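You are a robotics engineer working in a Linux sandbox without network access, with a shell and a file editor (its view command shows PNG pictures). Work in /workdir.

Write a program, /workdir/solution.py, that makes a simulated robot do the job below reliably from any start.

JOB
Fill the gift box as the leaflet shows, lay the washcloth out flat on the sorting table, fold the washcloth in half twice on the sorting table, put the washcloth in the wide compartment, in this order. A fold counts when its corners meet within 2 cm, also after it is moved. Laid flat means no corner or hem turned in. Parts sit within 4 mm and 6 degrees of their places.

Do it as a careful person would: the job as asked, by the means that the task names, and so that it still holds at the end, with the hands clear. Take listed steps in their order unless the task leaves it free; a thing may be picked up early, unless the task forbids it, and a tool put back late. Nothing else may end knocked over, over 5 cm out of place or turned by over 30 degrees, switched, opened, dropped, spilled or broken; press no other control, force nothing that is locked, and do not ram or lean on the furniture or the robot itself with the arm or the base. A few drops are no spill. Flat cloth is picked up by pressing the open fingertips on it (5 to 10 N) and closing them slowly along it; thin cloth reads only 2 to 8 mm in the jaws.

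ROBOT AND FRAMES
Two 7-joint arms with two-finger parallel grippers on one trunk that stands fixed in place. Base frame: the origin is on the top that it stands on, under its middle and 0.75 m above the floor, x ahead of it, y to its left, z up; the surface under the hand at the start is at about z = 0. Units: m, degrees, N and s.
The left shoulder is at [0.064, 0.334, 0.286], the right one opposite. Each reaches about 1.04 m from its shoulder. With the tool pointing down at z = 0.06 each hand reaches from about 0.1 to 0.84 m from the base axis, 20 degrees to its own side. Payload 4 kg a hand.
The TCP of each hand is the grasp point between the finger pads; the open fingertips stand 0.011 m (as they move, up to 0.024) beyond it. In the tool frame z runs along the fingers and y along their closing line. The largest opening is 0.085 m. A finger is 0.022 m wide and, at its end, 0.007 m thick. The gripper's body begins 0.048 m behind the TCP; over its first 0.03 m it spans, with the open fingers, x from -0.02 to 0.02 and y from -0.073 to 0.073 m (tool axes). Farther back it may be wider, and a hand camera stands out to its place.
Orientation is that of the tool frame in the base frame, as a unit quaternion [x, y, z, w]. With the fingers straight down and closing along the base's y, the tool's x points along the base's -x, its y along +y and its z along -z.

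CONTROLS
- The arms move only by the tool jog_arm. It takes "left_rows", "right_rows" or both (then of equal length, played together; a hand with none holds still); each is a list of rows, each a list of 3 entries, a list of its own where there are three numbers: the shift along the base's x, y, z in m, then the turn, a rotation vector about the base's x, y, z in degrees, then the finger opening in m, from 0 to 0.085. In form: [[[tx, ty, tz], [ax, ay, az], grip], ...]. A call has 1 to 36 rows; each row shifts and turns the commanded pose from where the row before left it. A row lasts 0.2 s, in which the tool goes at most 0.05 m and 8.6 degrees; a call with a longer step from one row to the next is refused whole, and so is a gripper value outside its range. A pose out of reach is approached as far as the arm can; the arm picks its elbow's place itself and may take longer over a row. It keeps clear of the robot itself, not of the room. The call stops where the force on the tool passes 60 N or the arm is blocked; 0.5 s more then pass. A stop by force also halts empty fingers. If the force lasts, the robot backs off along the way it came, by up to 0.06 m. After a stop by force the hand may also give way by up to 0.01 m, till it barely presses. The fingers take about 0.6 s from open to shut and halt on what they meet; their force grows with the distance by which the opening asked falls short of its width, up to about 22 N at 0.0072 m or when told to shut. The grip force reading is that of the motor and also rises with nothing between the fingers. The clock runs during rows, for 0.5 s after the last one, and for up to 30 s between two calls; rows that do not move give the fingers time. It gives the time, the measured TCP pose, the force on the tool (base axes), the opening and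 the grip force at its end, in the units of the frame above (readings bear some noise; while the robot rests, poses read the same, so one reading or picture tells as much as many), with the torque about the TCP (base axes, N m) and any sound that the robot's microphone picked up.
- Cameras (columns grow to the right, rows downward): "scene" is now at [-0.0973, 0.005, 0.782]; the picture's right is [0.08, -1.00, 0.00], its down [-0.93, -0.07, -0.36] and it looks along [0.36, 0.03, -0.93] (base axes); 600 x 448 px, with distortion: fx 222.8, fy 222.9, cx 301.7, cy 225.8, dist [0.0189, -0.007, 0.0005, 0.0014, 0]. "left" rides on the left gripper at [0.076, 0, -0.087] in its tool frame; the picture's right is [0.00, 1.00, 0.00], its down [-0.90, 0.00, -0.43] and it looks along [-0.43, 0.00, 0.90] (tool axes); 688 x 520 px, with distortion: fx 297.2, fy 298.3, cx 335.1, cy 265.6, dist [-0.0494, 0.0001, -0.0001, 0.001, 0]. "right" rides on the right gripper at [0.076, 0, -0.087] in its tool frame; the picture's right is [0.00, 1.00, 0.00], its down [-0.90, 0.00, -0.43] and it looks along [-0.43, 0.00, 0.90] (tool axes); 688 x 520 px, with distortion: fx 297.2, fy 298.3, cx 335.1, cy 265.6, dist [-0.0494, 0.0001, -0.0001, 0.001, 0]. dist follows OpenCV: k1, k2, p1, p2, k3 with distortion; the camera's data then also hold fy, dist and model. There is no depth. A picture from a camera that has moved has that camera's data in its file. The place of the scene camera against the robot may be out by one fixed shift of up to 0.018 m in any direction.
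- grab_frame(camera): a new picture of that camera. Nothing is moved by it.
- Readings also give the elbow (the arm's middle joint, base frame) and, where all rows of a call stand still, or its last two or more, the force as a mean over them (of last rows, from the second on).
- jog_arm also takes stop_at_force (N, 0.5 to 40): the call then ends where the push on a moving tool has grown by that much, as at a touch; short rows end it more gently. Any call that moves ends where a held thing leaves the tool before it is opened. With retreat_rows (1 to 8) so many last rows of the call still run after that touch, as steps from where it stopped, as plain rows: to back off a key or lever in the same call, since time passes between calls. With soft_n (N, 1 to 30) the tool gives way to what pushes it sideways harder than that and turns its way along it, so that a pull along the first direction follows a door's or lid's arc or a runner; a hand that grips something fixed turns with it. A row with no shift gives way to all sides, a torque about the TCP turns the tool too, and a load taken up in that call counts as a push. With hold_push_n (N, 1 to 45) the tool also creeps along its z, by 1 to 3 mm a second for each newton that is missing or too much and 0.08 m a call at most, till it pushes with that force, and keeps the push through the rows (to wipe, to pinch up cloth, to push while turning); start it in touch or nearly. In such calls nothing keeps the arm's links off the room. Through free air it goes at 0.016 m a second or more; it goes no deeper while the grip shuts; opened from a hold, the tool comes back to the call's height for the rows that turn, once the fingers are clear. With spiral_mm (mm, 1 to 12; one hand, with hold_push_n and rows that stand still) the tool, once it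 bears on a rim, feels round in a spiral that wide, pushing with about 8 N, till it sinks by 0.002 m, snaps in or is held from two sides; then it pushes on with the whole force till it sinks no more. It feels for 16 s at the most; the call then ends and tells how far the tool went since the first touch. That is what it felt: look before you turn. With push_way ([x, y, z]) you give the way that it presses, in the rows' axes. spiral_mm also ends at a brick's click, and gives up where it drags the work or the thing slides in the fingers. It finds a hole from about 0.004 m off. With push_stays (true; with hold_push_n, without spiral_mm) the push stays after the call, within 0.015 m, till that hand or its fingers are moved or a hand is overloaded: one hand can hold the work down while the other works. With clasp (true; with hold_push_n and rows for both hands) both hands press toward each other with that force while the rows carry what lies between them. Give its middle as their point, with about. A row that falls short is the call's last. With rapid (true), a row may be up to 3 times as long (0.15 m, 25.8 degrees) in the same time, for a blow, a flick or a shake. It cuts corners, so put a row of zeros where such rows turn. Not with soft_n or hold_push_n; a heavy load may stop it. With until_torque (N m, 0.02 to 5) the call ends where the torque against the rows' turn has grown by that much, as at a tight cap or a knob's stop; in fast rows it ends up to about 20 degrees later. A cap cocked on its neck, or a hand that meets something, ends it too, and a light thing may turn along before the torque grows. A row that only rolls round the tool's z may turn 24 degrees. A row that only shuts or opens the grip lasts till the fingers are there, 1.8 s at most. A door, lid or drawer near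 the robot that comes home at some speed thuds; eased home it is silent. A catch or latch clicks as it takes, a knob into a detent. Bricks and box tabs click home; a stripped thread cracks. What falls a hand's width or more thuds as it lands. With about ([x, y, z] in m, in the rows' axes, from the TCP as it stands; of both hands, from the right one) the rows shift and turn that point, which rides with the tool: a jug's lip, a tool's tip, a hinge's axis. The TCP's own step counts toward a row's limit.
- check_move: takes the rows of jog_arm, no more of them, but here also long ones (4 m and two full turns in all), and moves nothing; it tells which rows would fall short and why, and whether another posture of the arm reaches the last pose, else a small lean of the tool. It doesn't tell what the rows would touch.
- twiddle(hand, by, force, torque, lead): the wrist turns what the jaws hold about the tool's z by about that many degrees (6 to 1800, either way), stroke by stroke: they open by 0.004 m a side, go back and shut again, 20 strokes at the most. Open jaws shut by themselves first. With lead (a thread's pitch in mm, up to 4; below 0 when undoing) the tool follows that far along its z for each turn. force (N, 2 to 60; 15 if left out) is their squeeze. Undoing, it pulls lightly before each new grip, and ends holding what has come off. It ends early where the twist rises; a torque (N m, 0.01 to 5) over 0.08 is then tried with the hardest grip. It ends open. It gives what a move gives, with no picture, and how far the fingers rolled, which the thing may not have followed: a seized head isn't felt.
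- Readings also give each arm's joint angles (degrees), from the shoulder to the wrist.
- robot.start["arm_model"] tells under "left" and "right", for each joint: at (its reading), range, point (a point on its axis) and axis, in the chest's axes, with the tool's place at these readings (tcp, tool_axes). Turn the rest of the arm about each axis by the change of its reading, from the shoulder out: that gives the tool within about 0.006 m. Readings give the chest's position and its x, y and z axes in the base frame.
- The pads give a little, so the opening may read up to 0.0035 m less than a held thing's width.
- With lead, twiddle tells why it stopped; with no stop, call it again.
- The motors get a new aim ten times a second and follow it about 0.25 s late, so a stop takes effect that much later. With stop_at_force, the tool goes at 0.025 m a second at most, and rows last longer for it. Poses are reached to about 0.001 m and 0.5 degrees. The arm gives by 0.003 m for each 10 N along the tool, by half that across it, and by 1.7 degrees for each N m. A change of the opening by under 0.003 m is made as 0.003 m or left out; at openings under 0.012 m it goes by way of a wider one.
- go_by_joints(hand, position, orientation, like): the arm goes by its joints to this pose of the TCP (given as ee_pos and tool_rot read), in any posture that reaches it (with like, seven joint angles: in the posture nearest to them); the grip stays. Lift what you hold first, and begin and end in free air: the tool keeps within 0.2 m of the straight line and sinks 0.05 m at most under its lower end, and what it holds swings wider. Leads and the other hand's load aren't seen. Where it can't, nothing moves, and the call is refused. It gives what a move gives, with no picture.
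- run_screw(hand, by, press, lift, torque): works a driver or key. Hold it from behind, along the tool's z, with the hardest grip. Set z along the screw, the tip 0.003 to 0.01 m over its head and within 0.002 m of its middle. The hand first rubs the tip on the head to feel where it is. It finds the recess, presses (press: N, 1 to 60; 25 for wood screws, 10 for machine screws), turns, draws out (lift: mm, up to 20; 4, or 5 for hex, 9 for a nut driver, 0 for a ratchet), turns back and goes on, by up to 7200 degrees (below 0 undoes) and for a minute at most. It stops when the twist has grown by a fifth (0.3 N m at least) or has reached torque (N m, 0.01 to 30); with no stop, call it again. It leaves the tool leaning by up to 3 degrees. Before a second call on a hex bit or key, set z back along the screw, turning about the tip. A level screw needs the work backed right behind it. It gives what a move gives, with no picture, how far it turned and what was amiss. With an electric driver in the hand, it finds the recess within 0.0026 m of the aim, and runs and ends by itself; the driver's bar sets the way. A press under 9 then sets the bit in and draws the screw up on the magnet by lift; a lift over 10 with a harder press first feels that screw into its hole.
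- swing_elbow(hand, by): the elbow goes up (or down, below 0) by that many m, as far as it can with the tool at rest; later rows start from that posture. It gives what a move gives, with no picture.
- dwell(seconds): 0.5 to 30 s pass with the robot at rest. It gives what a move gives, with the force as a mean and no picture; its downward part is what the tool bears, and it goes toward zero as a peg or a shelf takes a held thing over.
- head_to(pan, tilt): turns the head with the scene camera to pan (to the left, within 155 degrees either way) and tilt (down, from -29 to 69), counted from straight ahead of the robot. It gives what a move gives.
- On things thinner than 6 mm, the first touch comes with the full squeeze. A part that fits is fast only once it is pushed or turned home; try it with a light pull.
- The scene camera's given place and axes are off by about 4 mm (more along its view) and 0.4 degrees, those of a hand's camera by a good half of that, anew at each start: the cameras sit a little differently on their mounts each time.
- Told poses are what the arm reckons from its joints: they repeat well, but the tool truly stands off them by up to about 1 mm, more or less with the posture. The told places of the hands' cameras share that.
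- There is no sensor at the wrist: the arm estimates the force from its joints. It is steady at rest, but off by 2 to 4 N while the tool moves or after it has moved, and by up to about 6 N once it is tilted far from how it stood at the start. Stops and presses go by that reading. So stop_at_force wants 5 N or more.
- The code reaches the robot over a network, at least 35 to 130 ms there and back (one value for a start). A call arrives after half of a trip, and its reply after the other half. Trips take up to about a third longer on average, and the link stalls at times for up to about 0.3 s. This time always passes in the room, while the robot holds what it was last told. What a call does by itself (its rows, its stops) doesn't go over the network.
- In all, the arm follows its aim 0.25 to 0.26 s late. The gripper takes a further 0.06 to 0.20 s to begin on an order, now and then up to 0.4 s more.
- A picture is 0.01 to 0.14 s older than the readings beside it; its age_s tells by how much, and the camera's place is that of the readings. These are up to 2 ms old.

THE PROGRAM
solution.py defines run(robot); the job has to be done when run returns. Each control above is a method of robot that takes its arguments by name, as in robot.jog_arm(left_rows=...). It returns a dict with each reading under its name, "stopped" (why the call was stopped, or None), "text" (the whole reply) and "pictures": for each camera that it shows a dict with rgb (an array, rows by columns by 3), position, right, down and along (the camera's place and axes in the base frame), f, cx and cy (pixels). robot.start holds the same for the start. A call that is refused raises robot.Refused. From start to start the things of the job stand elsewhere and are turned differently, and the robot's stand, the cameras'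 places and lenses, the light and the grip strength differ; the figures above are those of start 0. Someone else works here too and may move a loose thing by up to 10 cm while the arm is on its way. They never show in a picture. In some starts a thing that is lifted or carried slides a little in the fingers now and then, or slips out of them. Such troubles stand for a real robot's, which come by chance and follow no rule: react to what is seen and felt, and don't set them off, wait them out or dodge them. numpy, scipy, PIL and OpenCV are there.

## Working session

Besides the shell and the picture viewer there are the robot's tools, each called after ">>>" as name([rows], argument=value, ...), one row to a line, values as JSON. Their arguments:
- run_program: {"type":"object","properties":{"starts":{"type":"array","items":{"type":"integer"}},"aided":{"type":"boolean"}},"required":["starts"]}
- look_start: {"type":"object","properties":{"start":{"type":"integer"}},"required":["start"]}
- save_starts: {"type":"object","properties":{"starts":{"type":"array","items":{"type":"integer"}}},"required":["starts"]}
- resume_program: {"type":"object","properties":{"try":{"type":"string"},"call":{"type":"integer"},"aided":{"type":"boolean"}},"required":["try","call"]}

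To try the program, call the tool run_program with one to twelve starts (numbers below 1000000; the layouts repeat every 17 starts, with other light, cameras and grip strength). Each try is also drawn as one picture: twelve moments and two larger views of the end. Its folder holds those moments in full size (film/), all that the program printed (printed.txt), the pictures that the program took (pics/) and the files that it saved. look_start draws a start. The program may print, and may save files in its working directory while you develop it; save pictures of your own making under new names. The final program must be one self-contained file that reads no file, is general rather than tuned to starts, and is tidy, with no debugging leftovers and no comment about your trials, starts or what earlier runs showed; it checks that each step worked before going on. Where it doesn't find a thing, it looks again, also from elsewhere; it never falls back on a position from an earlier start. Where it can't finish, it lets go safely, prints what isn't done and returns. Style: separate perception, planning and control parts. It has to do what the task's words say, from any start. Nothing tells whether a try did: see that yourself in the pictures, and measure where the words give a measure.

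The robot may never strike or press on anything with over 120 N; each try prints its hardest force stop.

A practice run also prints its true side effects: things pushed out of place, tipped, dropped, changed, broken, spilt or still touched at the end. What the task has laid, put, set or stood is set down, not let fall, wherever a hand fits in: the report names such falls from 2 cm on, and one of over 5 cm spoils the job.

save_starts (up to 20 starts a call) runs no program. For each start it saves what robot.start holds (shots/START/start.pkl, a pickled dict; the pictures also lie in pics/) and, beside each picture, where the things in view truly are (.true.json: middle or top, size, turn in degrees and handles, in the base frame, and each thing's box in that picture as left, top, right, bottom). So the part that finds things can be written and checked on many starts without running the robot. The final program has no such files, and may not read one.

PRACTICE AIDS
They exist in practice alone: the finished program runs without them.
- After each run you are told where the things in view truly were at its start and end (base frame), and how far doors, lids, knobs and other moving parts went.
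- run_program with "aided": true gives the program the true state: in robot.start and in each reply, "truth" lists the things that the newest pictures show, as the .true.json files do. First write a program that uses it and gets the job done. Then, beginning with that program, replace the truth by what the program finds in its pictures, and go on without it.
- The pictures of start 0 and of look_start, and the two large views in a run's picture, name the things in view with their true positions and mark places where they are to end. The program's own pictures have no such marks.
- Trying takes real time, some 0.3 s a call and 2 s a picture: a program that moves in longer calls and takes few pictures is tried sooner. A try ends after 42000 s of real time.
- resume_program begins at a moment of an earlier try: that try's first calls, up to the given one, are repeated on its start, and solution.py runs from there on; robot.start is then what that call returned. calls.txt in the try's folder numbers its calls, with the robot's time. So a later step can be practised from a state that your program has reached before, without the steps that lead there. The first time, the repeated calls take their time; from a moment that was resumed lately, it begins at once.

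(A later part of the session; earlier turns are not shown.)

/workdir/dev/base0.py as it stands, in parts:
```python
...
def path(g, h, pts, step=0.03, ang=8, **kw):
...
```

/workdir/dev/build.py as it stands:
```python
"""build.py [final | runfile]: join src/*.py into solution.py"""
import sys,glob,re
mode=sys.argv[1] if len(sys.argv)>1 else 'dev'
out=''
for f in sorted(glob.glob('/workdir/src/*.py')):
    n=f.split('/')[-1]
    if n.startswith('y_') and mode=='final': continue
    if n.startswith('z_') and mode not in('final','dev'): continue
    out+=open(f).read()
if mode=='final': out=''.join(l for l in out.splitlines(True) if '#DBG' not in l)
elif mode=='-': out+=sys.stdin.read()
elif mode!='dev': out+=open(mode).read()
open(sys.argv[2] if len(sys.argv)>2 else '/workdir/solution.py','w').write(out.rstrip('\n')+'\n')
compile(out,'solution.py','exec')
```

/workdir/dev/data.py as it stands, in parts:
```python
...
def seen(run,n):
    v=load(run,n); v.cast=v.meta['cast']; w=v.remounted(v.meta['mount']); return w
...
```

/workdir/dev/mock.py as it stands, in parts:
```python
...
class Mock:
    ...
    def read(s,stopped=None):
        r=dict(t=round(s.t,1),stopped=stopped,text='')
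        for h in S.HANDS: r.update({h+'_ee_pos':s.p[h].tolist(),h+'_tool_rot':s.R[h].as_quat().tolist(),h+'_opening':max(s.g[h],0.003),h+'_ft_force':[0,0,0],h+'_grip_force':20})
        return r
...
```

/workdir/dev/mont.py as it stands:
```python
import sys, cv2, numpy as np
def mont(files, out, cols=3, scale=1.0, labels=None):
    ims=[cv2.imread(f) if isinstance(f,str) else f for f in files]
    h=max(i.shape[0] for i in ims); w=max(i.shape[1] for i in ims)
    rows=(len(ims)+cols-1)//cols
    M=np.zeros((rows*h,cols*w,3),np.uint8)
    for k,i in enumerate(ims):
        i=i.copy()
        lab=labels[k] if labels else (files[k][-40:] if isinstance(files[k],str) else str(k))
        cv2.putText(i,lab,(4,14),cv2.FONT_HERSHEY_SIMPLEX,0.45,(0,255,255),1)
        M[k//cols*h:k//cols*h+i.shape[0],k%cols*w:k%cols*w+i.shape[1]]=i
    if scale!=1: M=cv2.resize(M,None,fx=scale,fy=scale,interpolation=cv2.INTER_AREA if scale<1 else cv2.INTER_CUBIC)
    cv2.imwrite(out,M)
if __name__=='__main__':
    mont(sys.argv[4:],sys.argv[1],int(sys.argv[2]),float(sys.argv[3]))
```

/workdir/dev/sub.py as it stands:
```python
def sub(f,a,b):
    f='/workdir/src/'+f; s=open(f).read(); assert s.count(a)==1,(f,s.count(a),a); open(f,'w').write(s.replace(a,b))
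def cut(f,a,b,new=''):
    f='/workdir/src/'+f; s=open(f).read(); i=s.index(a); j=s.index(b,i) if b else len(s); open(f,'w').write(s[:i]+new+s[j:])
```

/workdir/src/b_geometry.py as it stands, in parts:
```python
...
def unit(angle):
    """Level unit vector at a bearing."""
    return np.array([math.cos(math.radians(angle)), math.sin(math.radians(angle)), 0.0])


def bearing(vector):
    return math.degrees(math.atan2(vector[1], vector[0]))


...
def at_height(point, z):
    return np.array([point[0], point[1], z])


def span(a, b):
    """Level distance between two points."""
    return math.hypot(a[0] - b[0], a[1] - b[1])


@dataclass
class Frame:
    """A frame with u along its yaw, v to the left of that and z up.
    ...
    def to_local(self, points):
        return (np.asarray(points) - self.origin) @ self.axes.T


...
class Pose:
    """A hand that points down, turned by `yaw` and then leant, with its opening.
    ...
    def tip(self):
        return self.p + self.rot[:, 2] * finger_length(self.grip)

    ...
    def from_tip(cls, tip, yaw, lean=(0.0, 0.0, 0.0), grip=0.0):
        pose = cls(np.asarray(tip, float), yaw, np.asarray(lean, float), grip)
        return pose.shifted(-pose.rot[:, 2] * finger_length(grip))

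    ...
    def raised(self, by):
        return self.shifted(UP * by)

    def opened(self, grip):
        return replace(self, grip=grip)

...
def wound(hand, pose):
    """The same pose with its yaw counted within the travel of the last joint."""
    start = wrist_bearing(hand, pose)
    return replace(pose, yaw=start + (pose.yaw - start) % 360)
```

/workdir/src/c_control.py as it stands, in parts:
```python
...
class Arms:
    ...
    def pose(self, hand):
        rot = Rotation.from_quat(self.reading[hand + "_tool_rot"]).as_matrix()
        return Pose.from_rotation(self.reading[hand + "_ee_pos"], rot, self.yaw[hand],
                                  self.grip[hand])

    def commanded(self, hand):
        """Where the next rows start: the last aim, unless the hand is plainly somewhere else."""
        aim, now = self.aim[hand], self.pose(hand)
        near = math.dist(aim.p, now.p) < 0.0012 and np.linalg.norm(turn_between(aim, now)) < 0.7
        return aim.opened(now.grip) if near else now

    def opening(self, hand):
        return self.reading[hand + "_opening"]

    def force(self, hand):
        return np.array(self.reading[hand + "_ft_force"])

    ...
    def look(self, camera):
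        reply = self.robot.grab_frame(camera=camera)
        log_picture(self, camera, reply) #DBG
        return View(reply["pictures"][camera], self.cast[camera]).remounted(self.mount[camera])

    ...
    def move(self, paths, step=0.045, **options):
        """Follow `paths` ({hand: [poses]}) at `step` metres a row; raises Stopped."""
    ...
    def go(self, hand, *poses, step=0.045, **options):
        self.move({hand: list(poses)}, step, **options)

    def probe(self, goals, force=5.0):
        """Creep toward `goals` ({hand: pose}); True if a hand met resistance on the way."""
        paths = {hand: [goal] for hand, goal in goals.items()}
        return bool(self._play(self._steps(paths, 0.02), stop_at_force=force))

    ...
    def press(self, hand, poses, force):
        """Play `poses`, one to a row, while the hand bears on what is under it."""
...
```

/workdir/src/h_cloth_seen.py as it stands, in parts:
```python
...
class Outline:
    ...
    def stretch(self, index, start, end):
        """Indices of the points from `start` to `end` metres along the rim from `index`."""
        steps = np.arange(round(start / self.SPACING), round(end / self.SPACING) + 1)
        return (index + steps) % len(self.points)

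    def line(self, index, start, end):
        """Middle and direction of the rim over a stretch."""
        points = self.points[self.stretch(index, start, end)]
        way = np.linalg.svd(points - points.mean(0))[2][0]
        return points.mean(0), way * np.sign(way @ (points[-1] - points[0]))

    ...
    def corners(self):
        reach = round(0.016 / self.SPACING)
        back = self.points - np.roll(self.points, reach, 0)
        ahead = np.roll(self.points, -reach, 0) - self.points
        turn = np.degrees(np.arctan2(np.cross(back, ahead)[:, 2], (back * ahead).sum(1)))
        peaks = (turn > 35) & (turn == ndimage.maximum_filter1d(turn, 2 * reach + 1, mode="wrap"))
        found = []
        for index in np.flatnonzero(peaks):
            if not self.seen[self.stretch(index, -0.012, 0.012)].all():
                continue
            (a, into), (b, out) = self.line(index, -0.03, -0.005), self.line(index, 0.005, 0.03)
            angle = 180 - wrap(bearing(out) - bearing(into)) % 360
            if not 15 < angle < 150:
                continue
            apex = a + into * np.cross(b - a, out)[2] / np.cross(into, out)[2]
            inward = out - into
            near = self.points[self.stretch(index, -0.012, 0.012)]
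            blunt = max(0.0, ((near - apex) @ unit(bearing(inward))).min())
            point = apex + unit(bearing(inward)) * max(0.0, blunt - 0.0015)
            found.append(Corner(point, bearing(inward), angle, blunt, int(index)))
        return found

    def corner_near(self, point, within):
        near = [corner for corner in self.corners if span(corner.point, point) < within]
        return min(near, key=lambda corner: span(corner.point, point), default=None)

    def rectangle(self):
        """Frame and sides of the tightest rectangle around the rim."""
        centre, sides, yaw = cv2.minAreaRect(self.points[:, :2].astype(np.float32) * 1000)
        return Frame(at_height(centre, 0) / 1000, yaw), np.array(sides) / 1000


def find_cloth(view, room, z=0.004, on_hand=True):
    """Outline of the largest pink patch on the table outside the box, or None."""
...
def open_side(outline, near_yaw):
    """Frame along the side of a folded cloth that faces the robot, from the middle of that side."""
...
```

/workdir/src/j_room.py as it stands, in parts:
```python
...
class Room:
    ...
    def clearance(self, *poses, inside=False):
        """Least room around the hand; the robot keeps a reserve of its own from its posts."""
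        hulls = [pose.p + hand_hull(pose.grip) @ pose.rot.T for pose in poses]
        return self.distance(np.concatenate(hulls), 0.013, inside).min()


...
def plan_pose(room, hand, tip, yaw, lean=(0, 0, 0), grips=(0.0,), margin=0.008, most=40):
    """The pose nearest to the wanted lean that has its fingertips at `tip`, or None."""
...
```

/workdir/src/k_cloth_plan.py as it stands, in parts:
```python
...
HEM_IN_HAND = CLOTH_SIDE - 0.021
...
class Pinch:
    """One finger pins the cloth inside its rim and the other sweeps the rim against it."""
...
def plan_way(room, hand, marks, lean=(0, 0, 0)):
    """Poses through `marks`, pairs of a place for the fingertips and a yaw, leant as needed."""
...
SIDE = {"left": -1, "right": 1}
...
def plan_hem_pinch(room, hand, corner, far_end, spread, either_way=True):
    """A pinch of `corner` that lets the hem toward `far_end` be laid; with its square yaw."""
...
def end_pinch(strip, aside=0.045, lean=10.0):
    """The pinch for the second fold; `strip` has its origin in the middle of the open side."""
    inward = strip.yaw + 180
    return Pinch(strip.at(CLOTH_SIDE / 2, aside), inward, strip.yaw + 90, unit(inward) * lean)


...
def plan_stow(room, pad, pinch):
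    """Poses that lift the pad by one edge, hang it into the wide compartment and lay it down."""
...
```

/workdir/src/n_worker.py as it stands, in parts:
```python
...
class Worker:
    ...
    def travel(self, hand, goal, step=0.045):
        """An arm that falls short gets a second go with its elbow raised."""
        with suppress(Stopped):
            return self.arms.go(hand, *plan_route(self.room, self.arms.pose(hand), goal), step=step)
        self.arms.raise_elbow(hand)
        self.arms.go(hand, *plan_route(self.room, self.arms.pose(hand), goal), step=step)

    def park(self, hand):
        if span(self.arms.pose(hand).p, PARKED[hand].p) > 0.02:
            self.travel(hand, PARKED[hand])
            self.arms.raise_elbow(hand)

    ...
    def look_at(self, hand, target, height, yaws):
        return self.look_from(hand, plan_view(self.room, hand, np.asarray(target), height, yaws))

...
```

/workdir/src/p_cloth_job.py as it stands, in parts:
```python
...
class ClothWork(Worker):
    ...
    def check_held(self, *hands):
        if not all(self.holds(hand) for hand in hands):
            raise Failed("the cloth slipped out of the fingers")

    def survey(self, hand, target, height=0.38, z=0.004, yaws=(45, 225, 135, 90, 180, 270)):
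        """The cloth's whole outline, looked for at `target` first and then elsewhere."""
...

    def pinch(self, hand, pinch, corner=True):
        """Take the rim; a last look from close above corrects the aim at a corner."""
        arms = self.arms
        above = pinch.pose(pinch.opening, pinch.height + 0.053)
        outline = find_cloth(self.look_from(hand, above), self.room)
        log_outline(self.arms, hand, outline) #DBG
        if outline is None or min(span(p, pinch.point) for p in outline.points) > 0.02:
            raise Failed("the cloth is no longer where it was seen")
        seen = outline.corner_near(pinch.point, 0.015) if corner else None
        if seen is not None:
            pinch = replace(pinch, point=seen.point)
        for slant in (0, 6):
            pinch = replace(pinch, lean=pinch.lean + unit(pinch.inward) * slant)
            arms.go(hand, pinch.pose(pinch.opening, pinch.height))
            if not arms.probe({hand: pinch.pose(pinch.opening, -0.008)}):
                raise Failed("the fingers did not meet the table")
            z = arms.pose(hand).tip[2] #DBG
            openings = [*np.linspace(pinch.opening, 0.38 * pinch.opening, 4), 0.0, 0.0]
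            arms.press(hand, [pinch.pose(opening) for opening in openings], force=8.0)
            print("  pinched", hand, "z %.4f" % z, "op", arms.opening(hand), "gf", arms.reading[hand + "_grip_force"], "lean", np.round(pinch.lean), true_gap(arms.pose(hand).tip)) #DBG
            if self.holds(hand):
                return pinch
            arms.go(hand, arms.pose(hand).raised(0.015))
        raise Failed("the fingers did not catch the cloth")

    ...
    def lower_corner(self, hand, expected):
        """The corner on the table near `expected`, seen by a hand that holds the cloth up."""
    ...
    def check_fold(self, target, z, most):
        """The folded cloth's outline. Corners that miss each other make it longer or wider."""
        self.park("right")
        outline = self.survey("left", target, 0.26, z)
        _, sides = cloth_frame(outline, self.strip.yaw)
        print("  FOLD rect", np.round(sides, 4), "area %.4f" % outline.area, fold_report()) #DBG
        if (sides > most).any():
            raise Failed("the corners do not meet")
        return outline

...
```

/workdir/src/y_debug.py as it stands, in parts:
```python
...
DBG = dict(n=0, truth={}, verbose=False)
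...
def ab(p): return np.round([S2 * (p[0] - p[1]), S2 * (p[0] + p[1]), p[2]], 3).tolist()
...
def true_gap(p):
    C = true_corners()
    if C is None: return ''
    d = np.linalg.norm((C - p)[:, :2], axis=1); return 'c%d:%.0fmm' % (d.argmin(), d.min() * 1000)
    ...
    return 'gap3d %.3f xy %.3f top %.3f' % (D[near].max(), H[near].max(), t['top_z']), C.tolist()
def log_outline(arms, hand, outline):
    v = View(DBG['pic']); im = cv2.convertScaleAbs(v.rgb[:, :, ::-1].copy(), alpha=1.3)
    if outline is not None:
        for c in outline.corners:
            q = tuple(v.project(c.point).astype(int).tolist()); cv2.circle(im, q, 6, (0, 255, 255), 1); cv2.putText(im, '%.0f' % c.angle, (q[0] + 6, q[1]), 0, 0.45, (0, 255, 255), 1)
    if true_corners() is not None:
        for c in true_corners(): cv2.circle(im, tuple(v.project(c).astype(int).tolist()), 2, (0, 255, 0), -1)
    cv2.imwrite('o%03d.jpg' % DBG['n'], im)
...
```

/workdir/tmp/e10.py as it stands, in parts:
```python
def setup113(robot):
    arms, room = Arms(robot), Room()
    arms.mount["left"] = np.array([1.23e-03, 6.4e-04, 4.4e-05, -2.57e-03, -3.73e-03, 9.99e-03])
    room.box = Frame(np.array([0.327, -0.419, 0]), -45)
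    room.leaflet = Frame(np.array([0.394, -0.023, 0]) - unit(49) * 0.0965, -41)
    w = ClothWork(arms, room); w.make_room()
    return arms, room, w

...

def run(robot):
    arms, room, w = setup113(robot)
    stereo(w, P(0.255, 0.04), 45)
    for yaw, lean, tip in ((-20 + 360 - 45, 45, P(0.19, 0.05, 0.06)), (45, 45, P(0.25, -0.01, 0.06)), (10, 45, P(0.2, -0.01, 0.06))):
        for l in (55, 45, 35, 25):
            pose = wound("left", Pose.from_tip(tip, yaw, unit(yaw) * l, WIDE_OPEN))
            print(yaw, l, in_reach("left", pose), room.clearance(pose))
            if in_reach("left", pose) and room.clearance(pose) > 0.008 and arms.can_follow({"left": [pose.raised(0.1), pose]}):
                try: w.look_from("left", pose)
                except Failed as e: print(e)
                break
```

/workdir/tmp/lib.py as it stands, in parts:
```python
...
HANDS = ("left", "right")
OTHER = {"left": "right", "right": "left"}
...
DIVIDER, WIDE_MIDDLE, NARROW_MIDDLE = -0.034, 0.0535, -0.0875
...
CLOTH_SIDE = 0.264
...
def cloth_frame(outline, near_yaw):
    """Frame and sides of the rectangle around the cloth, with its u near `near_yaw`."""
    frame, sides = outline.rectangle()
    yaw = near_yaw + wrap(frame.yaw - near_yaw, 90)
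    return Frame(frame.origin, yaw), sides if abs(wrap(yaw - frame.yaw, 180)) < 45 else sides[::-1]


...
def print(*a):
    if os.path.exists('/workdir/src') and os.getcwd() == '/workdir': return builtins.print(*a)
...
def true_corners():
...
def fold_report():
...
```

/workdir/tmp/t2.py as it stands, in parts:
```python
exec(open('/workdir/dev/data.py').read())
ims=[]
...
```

View /workdir/tmp/m.jpg

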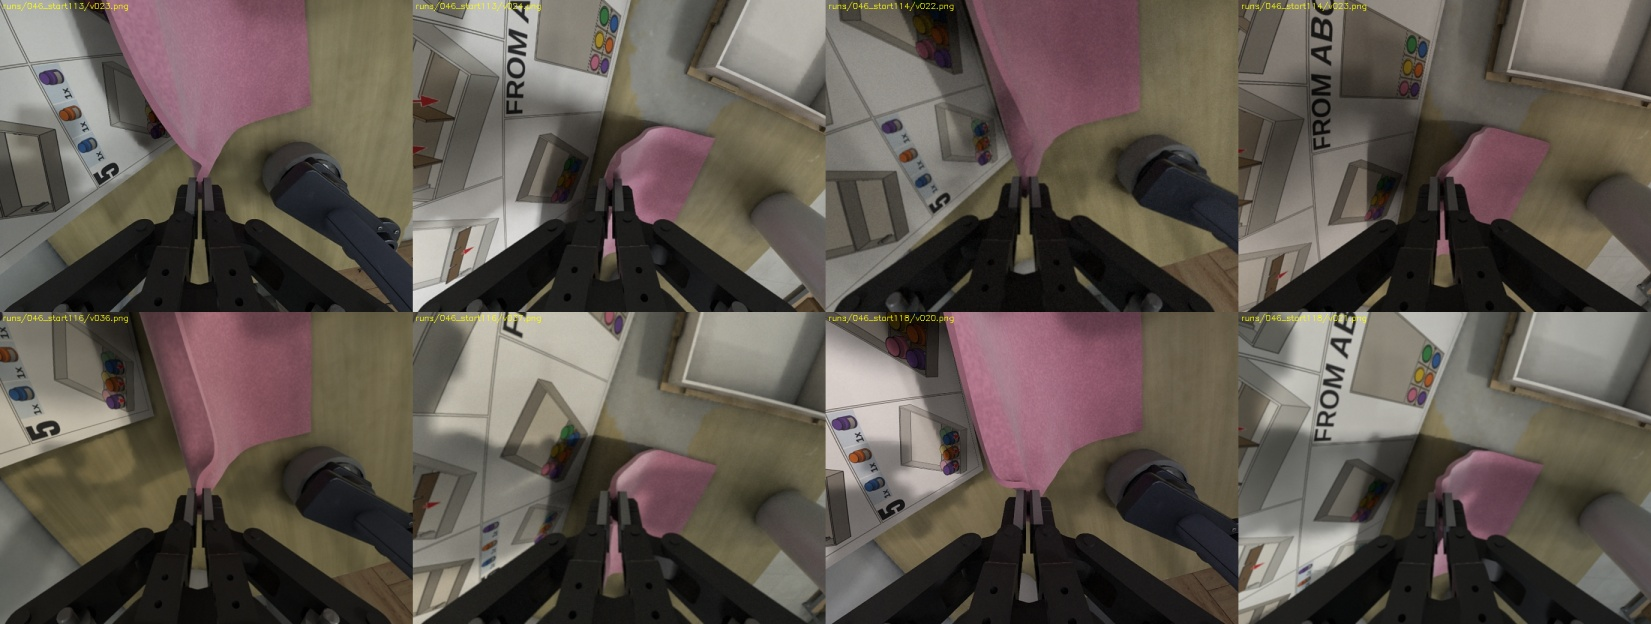

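```bash
cd /workdir && python3 - <<'EOF'
s=open('tmp/e10.py').read()
head=s[:s.index('def run(robot)')]
head+='''
def variant(V):
    n = int(open('/workdir/tmp/count').read()); open('/workdir/tmp/count', 'w').write(str(n + 1)); print(V[n]); return V[n]

def gaps():
    r, C = fold_report(); C = np.array(C); k = C[:, 2].argmin()
    return r + ' ' + str(((C - [*C[k, :2], 0]) * 1000).round().astype(int).tolist())

'''
open('tmp/head.py','w').write(head)
open('tmp/e11.py','w').write(head+'''
def run(robot):
    arms, room, w = setup113(robot)
    V = variant([dict(turn=90, op=0.07, f=8.0), dict(turn=45, op=0.07, f=8.0), dict(turn=0, op=0.07, f=8.0)])
    outline = w.check_fold(w.strip.at(0.05, 0.065), 0.02, (0.165, 0.165))
    pad, sides = cloth_frame(outline, w.strip.yaw)
    def at(tip, op): return wound("left", Pose.from_tip(tip, pad.yaw + V["turn"], grip=op))
    w.travel("left", at(pad.at(0, 0, 0.045), V["op"]))
    arms.probe({"left": at(pad.at(0, 0, -0.005), V["op"])}); print("touch z", arms.pose("left").tip[2])
    arms.press("left", [at(pad.origin, o) for o in [*np.linspace(V["op"], 0.014, 7), 0, 0]], 8.0)
    arms.look("left"); print("pinched", arms.opening("left"), arms.pose("left").tip[2], gaps())
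    arms.go("left", arms.pose("left").raised(0.03), arms.pose("left").raised(0.13), step=0.02)
    arms.look("left"); print("up", arms.opening("left"), gaps()); arms.look("right")
    goal = Pose.from_tip(room.box.at(0, WIDE_MIDDLE, 0.14), arms.pose("left").yaw + room.box.yaw - pad.yaw)
    arms.go("left", goal, step=0.03)
    arms.look("left"); print("over", arms.opening("left"), gaps())
    arms.go("left", goal.raised(-0.115), step=0.015)
    arms.look("left"); print("down", arms.opening("left"), gaps())
    p = arms.commanded("left")
    arms.go("left", p.opened(0.03), p.opened(0.05), p.opened(0.07), p.opened(0.07).raised(0.1))
    w.look_at("left", room.box.at(0, WIDE_MIDDLE), 0.25, (45, 135, 225))
    print("STOWED", gaps(), np.round(room.box.to_local(true_corners()), 3).tolist())
''')
EOF
echo 0 > tmp/count; python3 dev/build.py tmp/e11.py
```

```text
(no output)
```

>>> resume_program(try="046_start113", call=125, aided=true)

```text
start 113: the program crashed; ended at 263 s after 10 calls; force stops 0; side effects: face cloth is still touched; picture: runs/052_start113/film.png
truly, at the start (base frame, m): long strip middle [0.566, -0.481, 0.028], turned -45.0 degrees; short strip middle [0.495, -0.552, 0.028], turned -45.0 degrees; short strip middle [0.53, -0.516, 0.028], turned -45.0 degrees; pink jar middle [0.453, -0.598, 0.04], turned -7.0 degrees; yellow jar middle [0.453, -0.704, 0.04], turned -57.0 degrees; green jar middle [0.4, -0.544, 0.04], turned -32.0 degrees; purple jar middle [0.346, -0.598, 0.04], turned -107.0 degrees; orange jar middle [0.525, -0.655, 0.04], turned -140.0 degrees; blue jar middle [0.4, -0.651, 0.04], turned -82.0 degrees; washcloth middle [0.112, -0.118, 0.021], its own corners [[0.148, -0.15, 0.003], [0.105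, -0.043, 0.007], [0.041, -0.136, 0.032], [0.122, -0.224, 0.003]], 28% lying open; sorting table top [0.362, -0.189, 0.0], turned -45.0 degrees; wide compartment top [0.365, -0.381, 0.01], turned -45.0 degrees; gift leaflet middle [0.394, -0.023, 0.133], turned -41.0 degrees; gift box middle [0.327, -0.419, 0.031], turned -45.0 degrees
truly, at the end (base frame, m): long strip middle [0.566, -0.481, 0.028], turned -45.0 degrees; short strip middle [0.495, -0.552, 0.028], turned -45.0 degrees; short strip middle [0.53, -0.516, 0.028], turned -45.0 degrees; pink jar middle [0.453, -0.598, 0.04], turned -7.0 degrees; yellow jar middle [0.453, -0.704, 0.04], turned -57.0 degrees; green jar middle [0.4, -0.544, 0.04], turned -32.0 degrees; purple jar middle [0.346, -0.598, 0.04], turned -107.0 degrees; orange jar middle [0.525, -0.655, 0.04], turned -140.0 degrees; blue jar middle [0.4, -0.651, 0.04], turned -82.0 degrees; washcloth middle [0.332, -0.329, 0.133], its own corners [[0.277, -0.36, 0.1], [0.287, -0.364, 0.095], [0.263, -0.341, 0.128], [0.271, -0.358, 0.101]], 15% lying open; sorting table top [0.362, -0.189, 0.0], turned -45.0 degrees; wide compartment top [0.365, -0.381, 0.01], turned -45.0 degrees; gift box middle [0.327, -0.419, 0.031], turned -45.0 degrees; gift board middle [0.407, -0.499, 0.01], turned -45.0 degrees; gift leaflet middle [0.394, -0.023, 0.133], turned -41.0 degrees; right drawer of the table middle [0.451, -0.525, -0.095], slid to 0.0 (shut 0.0, open 0.31)
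truly, parts that move: left drawer of the table slides from 0 (shut) to 310 (open) mm: 0 at the start, 0 to 0 on the way, 0 at the end; right drawer of the table slides from 0 (shut) to 310 (open) mm: 0 at the start, 0 to 0 on the way, 0 at the end
Traceback (most recent call last):
  File "solution.py", line 2201, in run
    arms.go("left", goal, step=0.03)
    ~~~~~~~^^^^^^^^^^^^^^^^^^^^^^^^^
  File "solution.py", line 299, in go
    self.move({hand: list(poses)}, step, **options)
    ~~~~~~~~~^^^^^^^^^^^^^^^^^^^^^^^^^^^^^^^^^^^^^^
  File "solution.py", line 296, in move
    raise Stopped(trouble)
<run_path>.Stopped: the left arm fell short
```

```bash
cd /workdir && R=$(ls -d runs/*_start* | tail -1); tail -n +3 $R/log.txt | cut -c1-220; python3 dev/mont.py tmp/m.jpg 3 0.7 $R/v00[2-7].png
```

```text
[0] {'turn': 90, 'op': 0.07, 'f': 8.0}
[1]   FOLD rect [0.143  0.1341] area 0.0180 ('gap3d 0.028 xy 0.017 top 0.035', [[0.204, -0.016, 0.009], [0.209, -0.013, 0.004], [0.203, -0.011, 0.031], [0.192, -0.016, 0.009]])
[1] touch z 0.01651676073439976
[2] pinched 0.0164 0.012901727827217276 gap3d 0.029 xy 0.017 top 0.048 [[-5, -1, 8], [0, 0, 3], [-7, 5, 31], [-17, 2, 9]]
[3] up 0.016 gap3d 0.047 xy 0.033 top 0.170 [[-9, -3, 100], [0, 0, 95], [-33, -1, 128], [-14, -7, 100]]
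[4]    jog left t 262.9 [0.467, 0.004, 0.163] goal [0.528, -0.012, 0.164] yaw 45/45 F [-1.7 -0.1 -0.8] op 0.016 the left arm fell short
[4]      ['left hand out of reach, approached as far as the arm can: row 8 (row 8: joint 4 at its end (1 is at the shoulder); short by 0.008 m and 0.0 degrees)']
```

View /workdir/tmp/m.jpg

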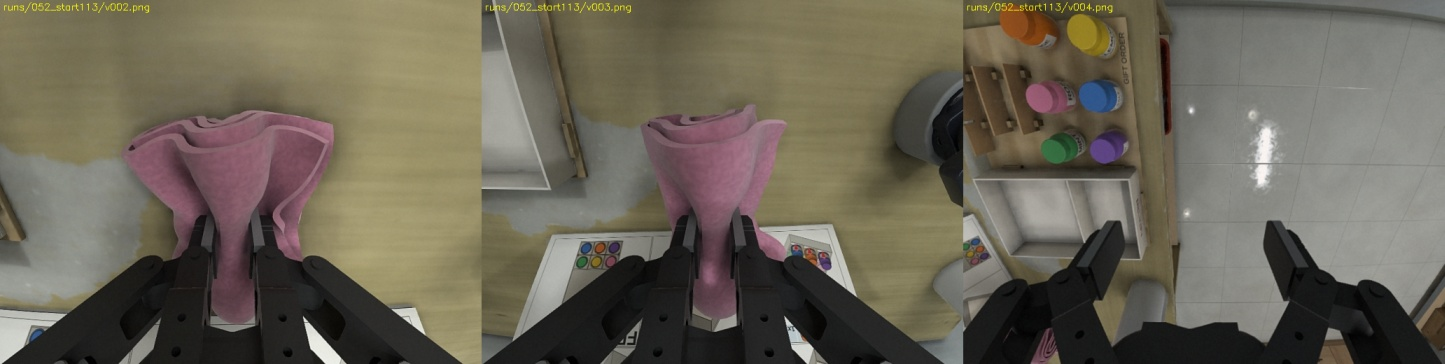

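```bash
cd /workdir && python3 - <<'EOF'
s=open('tmp/e11.py').read()
a=s.index('    goal = Pose.from_tip(room.box'); b=s.index('    arms.look("left"); print("down"')
s=s[:a]+'''    yaw = arms.pose("left").yaw + room.box.yaw - pad.yaw
    goal = plan_pose(room, "left", room.box.at(0, WIDE_MIDDLE, 0.14), yaw, margin=-1); print(goal)
    arms.go("left", goal, step=0.03)
    arms.look("left"); print("over", arms.opening("left"), gaps())
    arms.go("left", goal.raised(-0.085), step=0.015); arms.look("left")
    arms.go("left", goal.raised(-0.115), step=0.01)
'''+s[b:]
open('tmp/e11.py','w').write(s)
EOF
echo 0 > tmp/count; python3 dev/build.py tmp/e11.py
```

```text
(no output)
```

>>> resume_program(try="046_start113", call=125, aided=true)

```text
start 113: the program ran to its end; ended at 274 s after 18 calls; force stops 0; side effects: none; picture: runs/053_start113/film.png
truly, at the start (base frame, m): long strip middle [0.566, -0.481, 0.028], turned -45.0 degrees; short strip middle [0.495, -0.552, 0.028], turned -45.0 degrees; short strip middle [0.53, -0.516, 0.028], turned -45.0 degrees; pink jar middle [0.453, -0.598, 0.04], turned -7.0 degrees; yellow jar middle [0.453, -0.704, 0.04], turned -57.0 degrees; green jar middle [0.4, -0.544, 0.04], turned -32.0 degrees; purple jar middle [0.346, -0.598, 0.04], turned -107.0 degrees; orange jar middle [0.525, -0.655, 0.04], turned -140.0 degrees; blue jar middle [0.4, -0.651, 0.04], turned -82.0 degrees; washcloth middle [0.112, -0.118, 0.021], its own corners [[0.148, -0.15, 0.003], [0.105, -0.043, 0.007], [0.041, -0.136, 0.032], [0.122, -0.224, 0.003]], 28% lying open; sorting table top [0.362, -0.189, 0.0], turned -45.0 degrees; wide compartment top [0.365, -0.381, 0.01], turned -45.0 degrees; gift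 leaflet middle [0.394, -0.023, 0.133], turned -41.0 degrees; gift box middle [0.327, -0.419, 0.031], turned -45.0 degrees
truly, at the end (base frame, m): long strip middle [0.566, -0.481, 0.028], turned -45.0 degrees; short strip middle [0.495, -0.552, 0.028], turned -45.0 degrees; short strip middle [0.53, -0.516, 0.028], turned -45.0 degrees; pink jar middle [0.453, -0.598, 0.04], turned -7.0 degrees; yellow jar middle [0.453, -0.704, 0.04], turned -57.0 degrees; green jar middle [0.4, -0.544, 0.04], turned -32.0 degrees; purple jar middle [0.346, -0.598, 0.04], turned -107.0 degrees; orange jar middle [0.525, -0.655, 0.04], turned -140.0 degrees; blue jar middle [0.4, -0.651, 0.04], turned -82.0 degrees; washcloth middle [0.363, -0.384, 0.031], its own corners [[0.295, -0.403, 0.013], [0.316, -0.422, 0.013], [0.285, -0.394, 0.025], [0.278, -0.393, 0.013]], 21% lying open; sorting table top [0.362, -0.189, 0.0], turned -45.0 degrees; wide compartment top [0.365, -0.382, 0.01], turned -45.0 degrees; gift box middle [0.327, -0.419, 0.031], turned -45.0 degrees; gift board middle [0.407, -0.499, 0.01], turned -45.0 degrees; gift leaflet middle [0.394, -0.023, 0.133], turned -41.0 degrees; right drawer of the table middle [0.451, -0.525, -0.095], slid to 0.0 (shut 0.0, open 0.31)
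truly, parts that move: left drawer of the table slides from 0 (shut) to 310 (open) mm: 0 at the start, 0 to 0 on the way, 0 at the end; right drawer of the table slides from 0 (shut) to 310 (open) mm: 0 at the start, 0 to 0 on the way, 0 at the end
```

```bash
cd /workdir && R=$(ls -d runs/*_start* | tail -1); tail -n +5 $R/log.txt | cut -c1-220; python3 dev/mont.py tmp/m.jpg 4 0.6 $R/v00[5-8].png
```

```text
[1] touch z 0.01581660899653979
[2] pinched 0.016 0.013101391870556034 gap3d 0.030 xy 0.017 top 0.048 [[-6, -2, 8], [0, 0, 3], [-7, 5, 32], [-17, 1, 9]]
[3] up 0.016 gap3d 0.047 xy 0.032 top 0.170 [[-8, -4, 99], [0, 0, 94], [-32, -1, 128], [-13, -8, 99]]
[4] Pose(p=array([ 0.36483021, -0.37495813,  0.16318222]), yaw=45.00107926122036, lean=array([-2.7554553e-15, -1.5000000e+01,  0.0000000e+00]), grip=0.0)
[5] over 0.0156 gap3d 0.045 xy 0.034 top 0.180 [[-11, -4, 109], [0, 0, 104], [-34, 5, 133], [-15, -7, 110]]
[7] down 0.0156 gap3d 0.037 xy 0.035 top 0.072 [[-7, -4, 15], [0, 0, 13], [-34, 6, 25], [-23, -7, 13]]
[8] STOWED gap3d 0.048 xy 0.048 top 0.063 [[0, 0, 13], [28, 1, 13], [-14, -1, 25], [-20, -5, 13]] [[-0.034, -0.011, 0.013], [-0.006, -0.01, 0.013], [-0.047, -0.012, 0.025], [-0.053, -0.016, 0.013]]
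```

View /workdir/tmp/m.jpg

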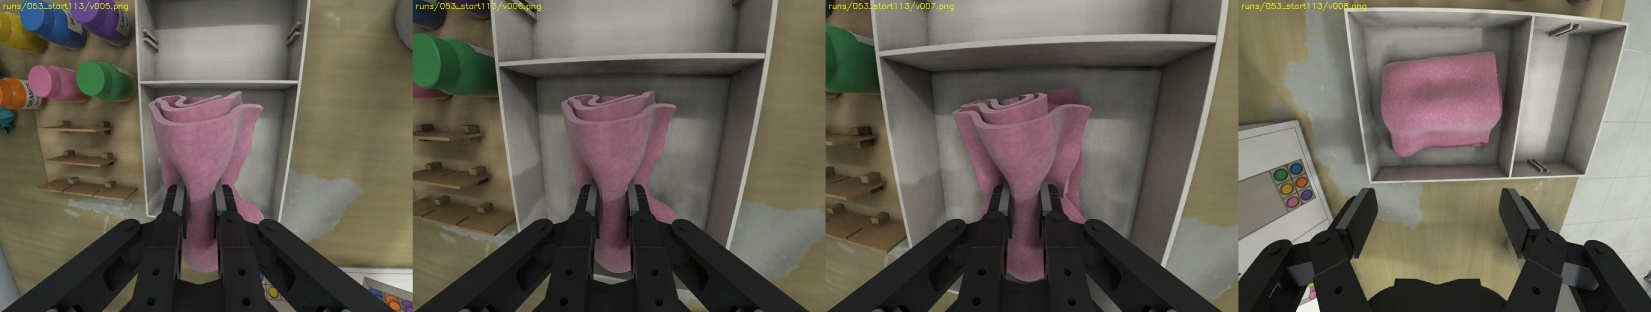

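```bash
cd /workdir && cat > tmp/ed.py <<'EOF'
import sys; sys.path.insert(0,'/workdir/dev')
from sub import *
sub('h_cloth_seen.py','''    def rectangle(self):''','''    def squared(self, corner):
        """Where the corner would lie without its curl: where its two hems meet."""
        if not self.seen[self.stretch(corner.index, -0.06, 0.06)].all():
            return corner.point
        apex = crossing(*self.line(corner.index, -0.06, -0.025), *self.line(corner.index, 0.025, 0.06))
        return apex if span(apex, corner.point) < 0.012 else corner.point

    def rectangle(self):''')
sub('h_cloth_seen.py','''            apex = a + into * np.cross(b - a, out)[2] / np.cross(into, out)[2]
''','''            apex = crossing(a, into, b, out)
''')
sub('b_geometry.py','''@dataclass
class Frame:''','''def crossing(a, along_a, b, along_b):
    """Where two level lines meet."""
    return a + along_a * np.cross(b - a, along_b)[2] / (np.cross(along_a, along_b)[2] or 1e-9)


@dataclass
class Frame:''')
sub('p_cloth_job.py','''            pinch = replace(pinch, point=seen.point)
''','''            pinch = replace(pinch, point=outline.squared(seen) if flat else seen.point)
            print("   aim", ab(seen.point), ab(pinch.point)) if flat else 0 #DBG
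''')
sub('p_cloth_job.py','def pinch(self, hand, pinch, corner=True):','def pinch(self, hand, pinch, corner=True, flat=False):')
sub('y_debug.py','def log_outline(','''def gaps():
    r, C = fold_report(); C = np.array(C); C = C[np.argsort(C[:, 2])]
    if np.ptp(C[:, 0]) > 0.15:
        W, E = C[C[:, 0] < C[:, 0].mean()], C[C[:, 0] > C[:, 0].mean()]
        return r + ' W %s E %s' % tuple((np.r_[X[1, :2] - X[0, :2], X[1, 2]] * 1000).round().astype(int).tolist() for X in (W, E))
    C = np.array(fold_report()[1]); k = DBG.get('order') or [0, 1, 2, 3]
    return r + ' ' + str(((C[k] - [*C[k[0], :2], 0]) * 1000).round().astype(int).tolist())
def note_order(cloth):
    L = cloth.to_local(true_corners()); DBG['order'] = [int(np.argmax(L[:, :2] @ d)) for d in ((-1, -1), (-1, 1), (1, 1), (1, -1))]
def log_outline(''')
EOF
python3 tmp/ed.py
python3 - <<'EOF'
s=open('/workdir/tmp/head.py').read(); s=s[:s.index('def gaps')]; open('/workdir/tmp/head.py','w').write(s)
open('/workdir/tmp/f1.py','w').write('''
def late(self, hand, expected):
    outline = find_cloth(self.arms.look(hand), self.room); log_outline(self.arms, hand, outline)
    c = outline and outline.corner_near(expected, 0.02)
    print("   late", hand, c and (ab(c.point - expected), "flaw %.1f" % c.flaw, true_gap(c.point)), true_gap(expected))
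    return c.point if c and c.flaw < 1 else expected

def unpinch(self, plans, z):
    paths = {h: [p.pose(o, z) for o in (0.012, 0.022, 0.03, 0.03)] for h, p in plans.items()}
    self.arms.move({h: q + [q[-1].raised(0.02), q[-1].raised(0.08)] for h, q in paths.items()})

def fold1(self, outline, V):
    arms, room, strip, half = self.arms, self.room, self.strip, CLOTH_SIDE / 2
    cloth, _ = cloth_frame(outline, self.spread.yaw); note_order(cloth)
    far = {hand: outline.corner_near(cloth.at(side * half, half), 0.04) for hand, side in SIDE.items()}
    plans = {hand: plan_hem_pinch(room, hand, far[hand], far[OTHER[hand]].point, cloth, False) for hand in HANDS}
    for hand, (pinch, _) in plans.items():
        self.pinch(hand, replace(pinch, depth=V["d1"], opening=V["d1"] + 0.01), flat=True)
    width, hem = HEM_IN_HAND - 0.008, strip.to_local(cloth.at(0, half))[1]
    squares = {hand: square + strip.yaw - cloth.yaw for hand, (_, square) in plans.items()}
    arms.move({hand: plan_way(room, hand, [
        (cloth.at(side * (width - 0.008) / 2, half - 0.017, 0.03), plans[hand][1] - 35 * side),
        (strip.at(side * (width - 0.004) / 2, hem - 0.012, 0.055), squares[hand] - 25 * side),
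        (strip.at(side * width / 2, 0.172, 0.14), squares[hand] + 5 * side),
        (strip.at(side * width / 2, 0.11, 0.125), squares[hand] + 20 * side)])
        for hand, side in SIDE.items()}, step=0.02)
    self.check_held(*HANDS)
    lower = {hand: self.lower_corner(hand, strip.at(side * half, 0)).point for hand, side in SIDE.items()}
    def downs(lower):
        hem = Frame(at_height((lower["left"] + lower["right"]) / 2, 0), bearing(lower["right"] - lower["left"]))
        return hem, {hand: Pinch(hem.at(side * (half + 0.004) + V["ahead"], 0), hem.yaw + 90 + 45 * side, hem.yaw + 180 + 45 * side, np.zeros(3), V["r1"]) for hand, side in SIDE.items()}
    hem, down = downs(lower)
    arms.move({hand: plan_way(room, hand, [(down[hand].pose(0, z).tip + unit(hem.yaw + 90) * along, hem.yaw + 180 + turn * side)
               for along, z, turn in ((0.05, 0.085, 35), (0.012, 0.046, 45), (0.004, 0.032, 45))]) for hand, side in SIDE.items()}, step=0.02)
    hem, down = downs({hand: late(self, hand, lower[hand]) for hand in HANDS})
    for hand in HANDS:
        down[hand].lean = plan_pose(room, hand, down[hand].pose(0, V["z1"]).tip, down[hand].yaw, grips=(0, 0.03), margin=0.004).lean
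    arms.move({hand: [down[hand].pose(0, V["z1"])] for hand in HANDS}, step=0.012)
    print("  F", [arms.force(h) for h in HANDS], [np.round(down[h].lean) for h in HANDS])
    unpinch(self, down, V["z1"])

def fold2(self, outline, V):
    arms, room, half, aside = self.arms, self.room, CLOTH_SIDE / 2, V["aside"]
    strip = open_side(outline, self.strip.yaw)
    pinch = self.pinch("left", replace(end_pinch(strip, aside, V.get("l2", 10)), depth=V["d2"], opening=V["d2"] + 0.01), corner=False)
    arms.go("left", *plan_way(room, "left", [
        (strip.at(half - 0.025, aside, 0.05), pinch.yaw),
        (strip.at(half + 0.015, aside, 0.135), pinch.yaw),
        (strip.at(half - 0.04, aside, 0.125), pinch.yaw)], pinch.lean), step=0.02)
    lower = self.lower_corner("left", strip.at(-0.04, 0)).point
    def down(lower):
        return Pinch(Frame(at_height(lower, 0), strip.yaw).at(0, aside), strip.yaw, strip.yaw + 90, np.zeros(3), V["r2"])
    arms.go("left", *plan_way(room, "left", [(down(lower).pose(0, z).tip + unit(strip.yaw) * along, strip.yaw + 90)
               for along, z in ((0.05, 0.09), (0.012, 0.055), (0.004, 0.042))]), step=0.02)
    d = down(late(self, "left", lower))
    arms.go("left", d.pose(0, V["z2"]), step=0.012)
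    print("  F", arms.force("left"))
    unpinch(self, {"left": d}, V["z2"])

def stow2(self, outline, V):
    arms = self.arms
    pad, sides = cloth_frame(outline, self.strip.yaw)
    pinch = Pinch(pad.at(0.002 - sides[0] / 2, V.get("a3", -0.015)), pad.yaw, pad.yaw + 90, unit(pad.yaw) * V["l3"], depth=V["d3"], opening=V["d3"] + 0.014, height=0.05)
    pinch = self.pinch("left", pinch, corner=False)
    poses = plan_stow(self.room, pad, pinch)
    arms.go("left", *poses[:3], step=0.02)
    arms.go("left", *poses[3:5], step=0.025)
    arms.go("left", *poses[5:], step=0.015)
    last = poses[-1]; box = self.room.box
    d = Pinch(last.tip - unit(box.yaw) * V["d3"], box.yaw, last.yaw, last.lean, V["d3"])
    paths = [d.pose(o, V["z3"]) for o in (0, 0.016, 0.028, 0.04, 0.04)]
    print("  room", self.room.clearance(*paths, inside=True))
    arms.go("left", *paths, paths[-1].raised(0.02), paths[-1].raised(0.09))
    self.look_at("left", self.room.box.at(0, WIDE_MIDDLE), 0.25, (45, 135, 225))
    print("  STOWED", gaps())

def chain(w, V):
    w.park("right"); outline = w.survey("left", w.spread.origin)
    fold1(w, outline, V)
    o = w.check_fold(w.strip.at(0, 0.065), 0.012, (0.295, 0.155))
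    fold2(w, o, V)
    o = w.check_fold(w.strip.at(0.05, 0.065), 0.02, (0.165, 0.165))
    stow2(w, o, V)
''')
open('/workdir/tmp/r1.py','w').write('''
BASE = dict(d1=0.028, r1=0.027, ahead=-0.008, z1=0.010, aside=0.065, d2=0.028, r2=0.036, z2=0.02, d3=0.05, l3=20, z3=0.035)
def run(robot):
    arms, room, w = setup113(robot)
    chain(w, BASE | variant([{}, dict(z1=0.018, z2=0.03, d1=0.022, r1=0.022, d2=0.024, r2=0.034, z3=0.028)]))
''')
EOF
sed -i 's/"area %.4f" % outline.area, fold_report())/"area %.4f" % outline.area, gaps())/' src/p_cloth_job.py
echo 0 > tmp/count; cat tmp/head.py tmp/f1.py tmp/r1.py | python3 dev/build.py -
```

```text
(no output)
```

>>> resume_program(try="046_start113", call=96, aided=true)

```text
start 113: the program ran to its end; ended at 273 s after 47 calls; force stops 0; side effects: none; picture: runs/054_start113/film.png
truly, at the start (base frame, m): long strip middle [0.566, -0.481, 0.028], turned -45.0 degrees; short strip middle [0.495, -0.552, 0.028], turned -45.0 degrees; short strip middle [0.53, -0.516, 0.028], turned -45.0 degrees; pink jar middle [0.453, -0.598, 0.04], turned -7.0 degrees; yellow jar middle [0.453, -0.704, 0.04], turned -57.0 degrees; green jar middle [0.4, -0.544, 0.04], turned -32.0 degrees; purple jar middle [0.346, -0.598, 0.04], turned -107.0 degrees; orange jar middle [0.525, -0.655, 0.04], turned -140.0 degrees; blue jar middle [0.4, -0.651, 0.04], turned -82.0 degrees; washcloth middle [0.112, -0.118, 0.021], its own corners [[0.148, -0.15, 0.003], [0.105, -0.043, 0.007], [0.041, -0.136, 0.032], [0.122, -0.224, 0.003]], 28% lying open; sorting table top [0.362, -0.189, 0.0], turned -45.0 degrees; wide compartment top [0.365, -0.381, 0.01], turned -45.0 degrees; gift leaflet middle [0.394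, -0.023, 0.133], turned -41.0 degrees; gift box middle [0.327, -0.419, 0.031], turned -45.0 degrees
truly, at the end (base frame, m): long strip middle [0.566, -0.481, 0.028], turned -45.0 degrees; short strip middle [0.495, -0.552, 0.028], turned -45.0 degrees; short strip middle [0.53, -0.516, 0.028], turned -45.0 degrees; pink jar middle [0.453, -0.597, 0.04], turned -7.0 degrees; yellow jar middle [0.453, -0.704, 0.04], turned -57.0 degrees; green jar middle [0.4, -0.544, 0.04], turned -32.0 degrees; purple jar middle [0.346, -0.598, 0.04], turned -107.0 degrees; orange jar middle [0.525, -0.655, 0.04], turned -140.0 degrees; blue jar middle [0.4, -0.651, 0.04], turned -82.0 degrees; washcloth middle [0.359, -0.387, 0.023], its own corners [[0.27, -0.379, 0.013], [0.284, -0.392, 0.013], [0.276, -0.379, 0.037], [0.269, -0.371, 0.014]], 27% lying open; sorting table top [0.362, -0.189, 0.0], turned -45.0 degrees; wide compartment top [0.364, -0.38, 0.01], turned -45.0 degrees; gift box middle [0.326, -0.418, 0.031], turned -45.0 degrees; gift board middle [0.407, -0.498, 0.01], turned -45.0 degrees; gift leaflet middle [0.394, -0.023, 0.133], turned -41.0 degrees; right drawer of the table middle [0.451, -0.525, -0.095], slid to 0.0 (shut 0.0, open 0.31)
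truly, parts that move: right drawer of the table slides from 0 (shut) to 310 (open) mm: 0 at the start, 0 to 0 on the way, 0 at the end; left drawer of the table slides from 0 (shut) to 310 (open) mm: 0 at the start, 0 to 0 on the way, 0 at the end
```

>>> resume_program(try="046_start113", call=96, aided=true)

```text
start 113: the program ran to its end; ended at 272 s after 47 calls; force stops 0; side effects: none; picture: runs/055_start113/film.png
truly, at the start (base frame, m): long strip middle [0.566, -0.481, 0.028], turned -45.0 degrees; short strip middle [0.495, -0.552, 0.028], turned -45.0 degrees; short strip middle [0.53, -0.516, 0.028], turned -45.0 degrees; pink jar middle [0.453, -0.598, 0.04], turned -7.0 degrees; yellow jar middle [0.453, -0.704, 0.04], turned -57.0 degrees; green jar middle [0.4, -0.544, 0.04], turned -32.0 degrees; purple jar middle [0.346, -0.598, 0.04], turned -107.0 degrees; orange jar middle [0.525, -0.655, 0.04], turned -140.0 degrees; blue jar middle [0.4, -0.651, 0.04], turned -82.0 degrees; washcloth middle [0.112, -0.118, 0.021], its own corners [[0.148, -0.15, 0.003], [0.105, -0.043, 0.007], [0.041, -0.136, 0.032], [0.122, -0.224, 0.003]], 28% lying open; sorting table top [0.362, -0.189, 0.0], turned -45.0 degrees; wide compartment top [0.365, -0.381, 0.01], turned -45.0 degrees; gift leaflet middle [0.394, -0.023, 0.133], turned -41.0 degrees; gift box middle [0.327, -0.419, 0.031], turned -45.0 degrees
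truly, at the end (base frame, m): long strip middle [0.566, -0.481, 0.028], turned -45.0 degrees; short strip middle [0.495, -0.551, 0.028], turned -45.0 degrees; short strip middle [0.53, -0.516, 0.028], turned -45.0 degrees; pink jar middle [0.453, -0.597, 0.04], turned -7.0 degrees; yellow jar middle [0.452, -0.704, 0.04], turned -57.0 degrees; green jar middle [0.4, -0.544, 0.04], turned -32.0 degrees; purple jar middle [0.346, -0.598, 0.04], turned -107.0 degrees; orange jar middle [0.525, -0.655, 0.04], turned -140.0 degrees; blue jar middle [0.399, -0.651, 0.04], turned -82.0 degrees; washcloth middle [0.358, -0.389, 0.023], its own corners [[0.272, -0.383, 0.021], [0.274, -0.388, 0.015], [0.273, -0.381, 0.039], [0.27, -0.366, 0.015]], 27% lying open; sorting table top [0.362, -0.189, 0.0], turned -45.0 degrees; wide compartment top [0.364, -0.381, 0.01], turned -45.0 degrees; gift box middle [0.326, -0.418, 0.031], turned -45.0 degrees; gift board middle [0.406, -0.498, 0.01], turned -45.0 degrees; gift leaflet middle [0.394, -0.023, 0.133], turned -41.0 degrees; right drawer of the table middle [0.451, -0.525, -0.095], slid to 0.0 (shut 0.0, open 0.31)
truly, parts that move: left drawer of the table slides from 0 (shut) to 310 (open) mm: 0 at the start, 0 to 0 on the way, 0 at the end; right drawer of the table slides from 0 (shut) to 310 (open) mm: 0 at the start, 0 to 0 on the way, 0 at the end
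```

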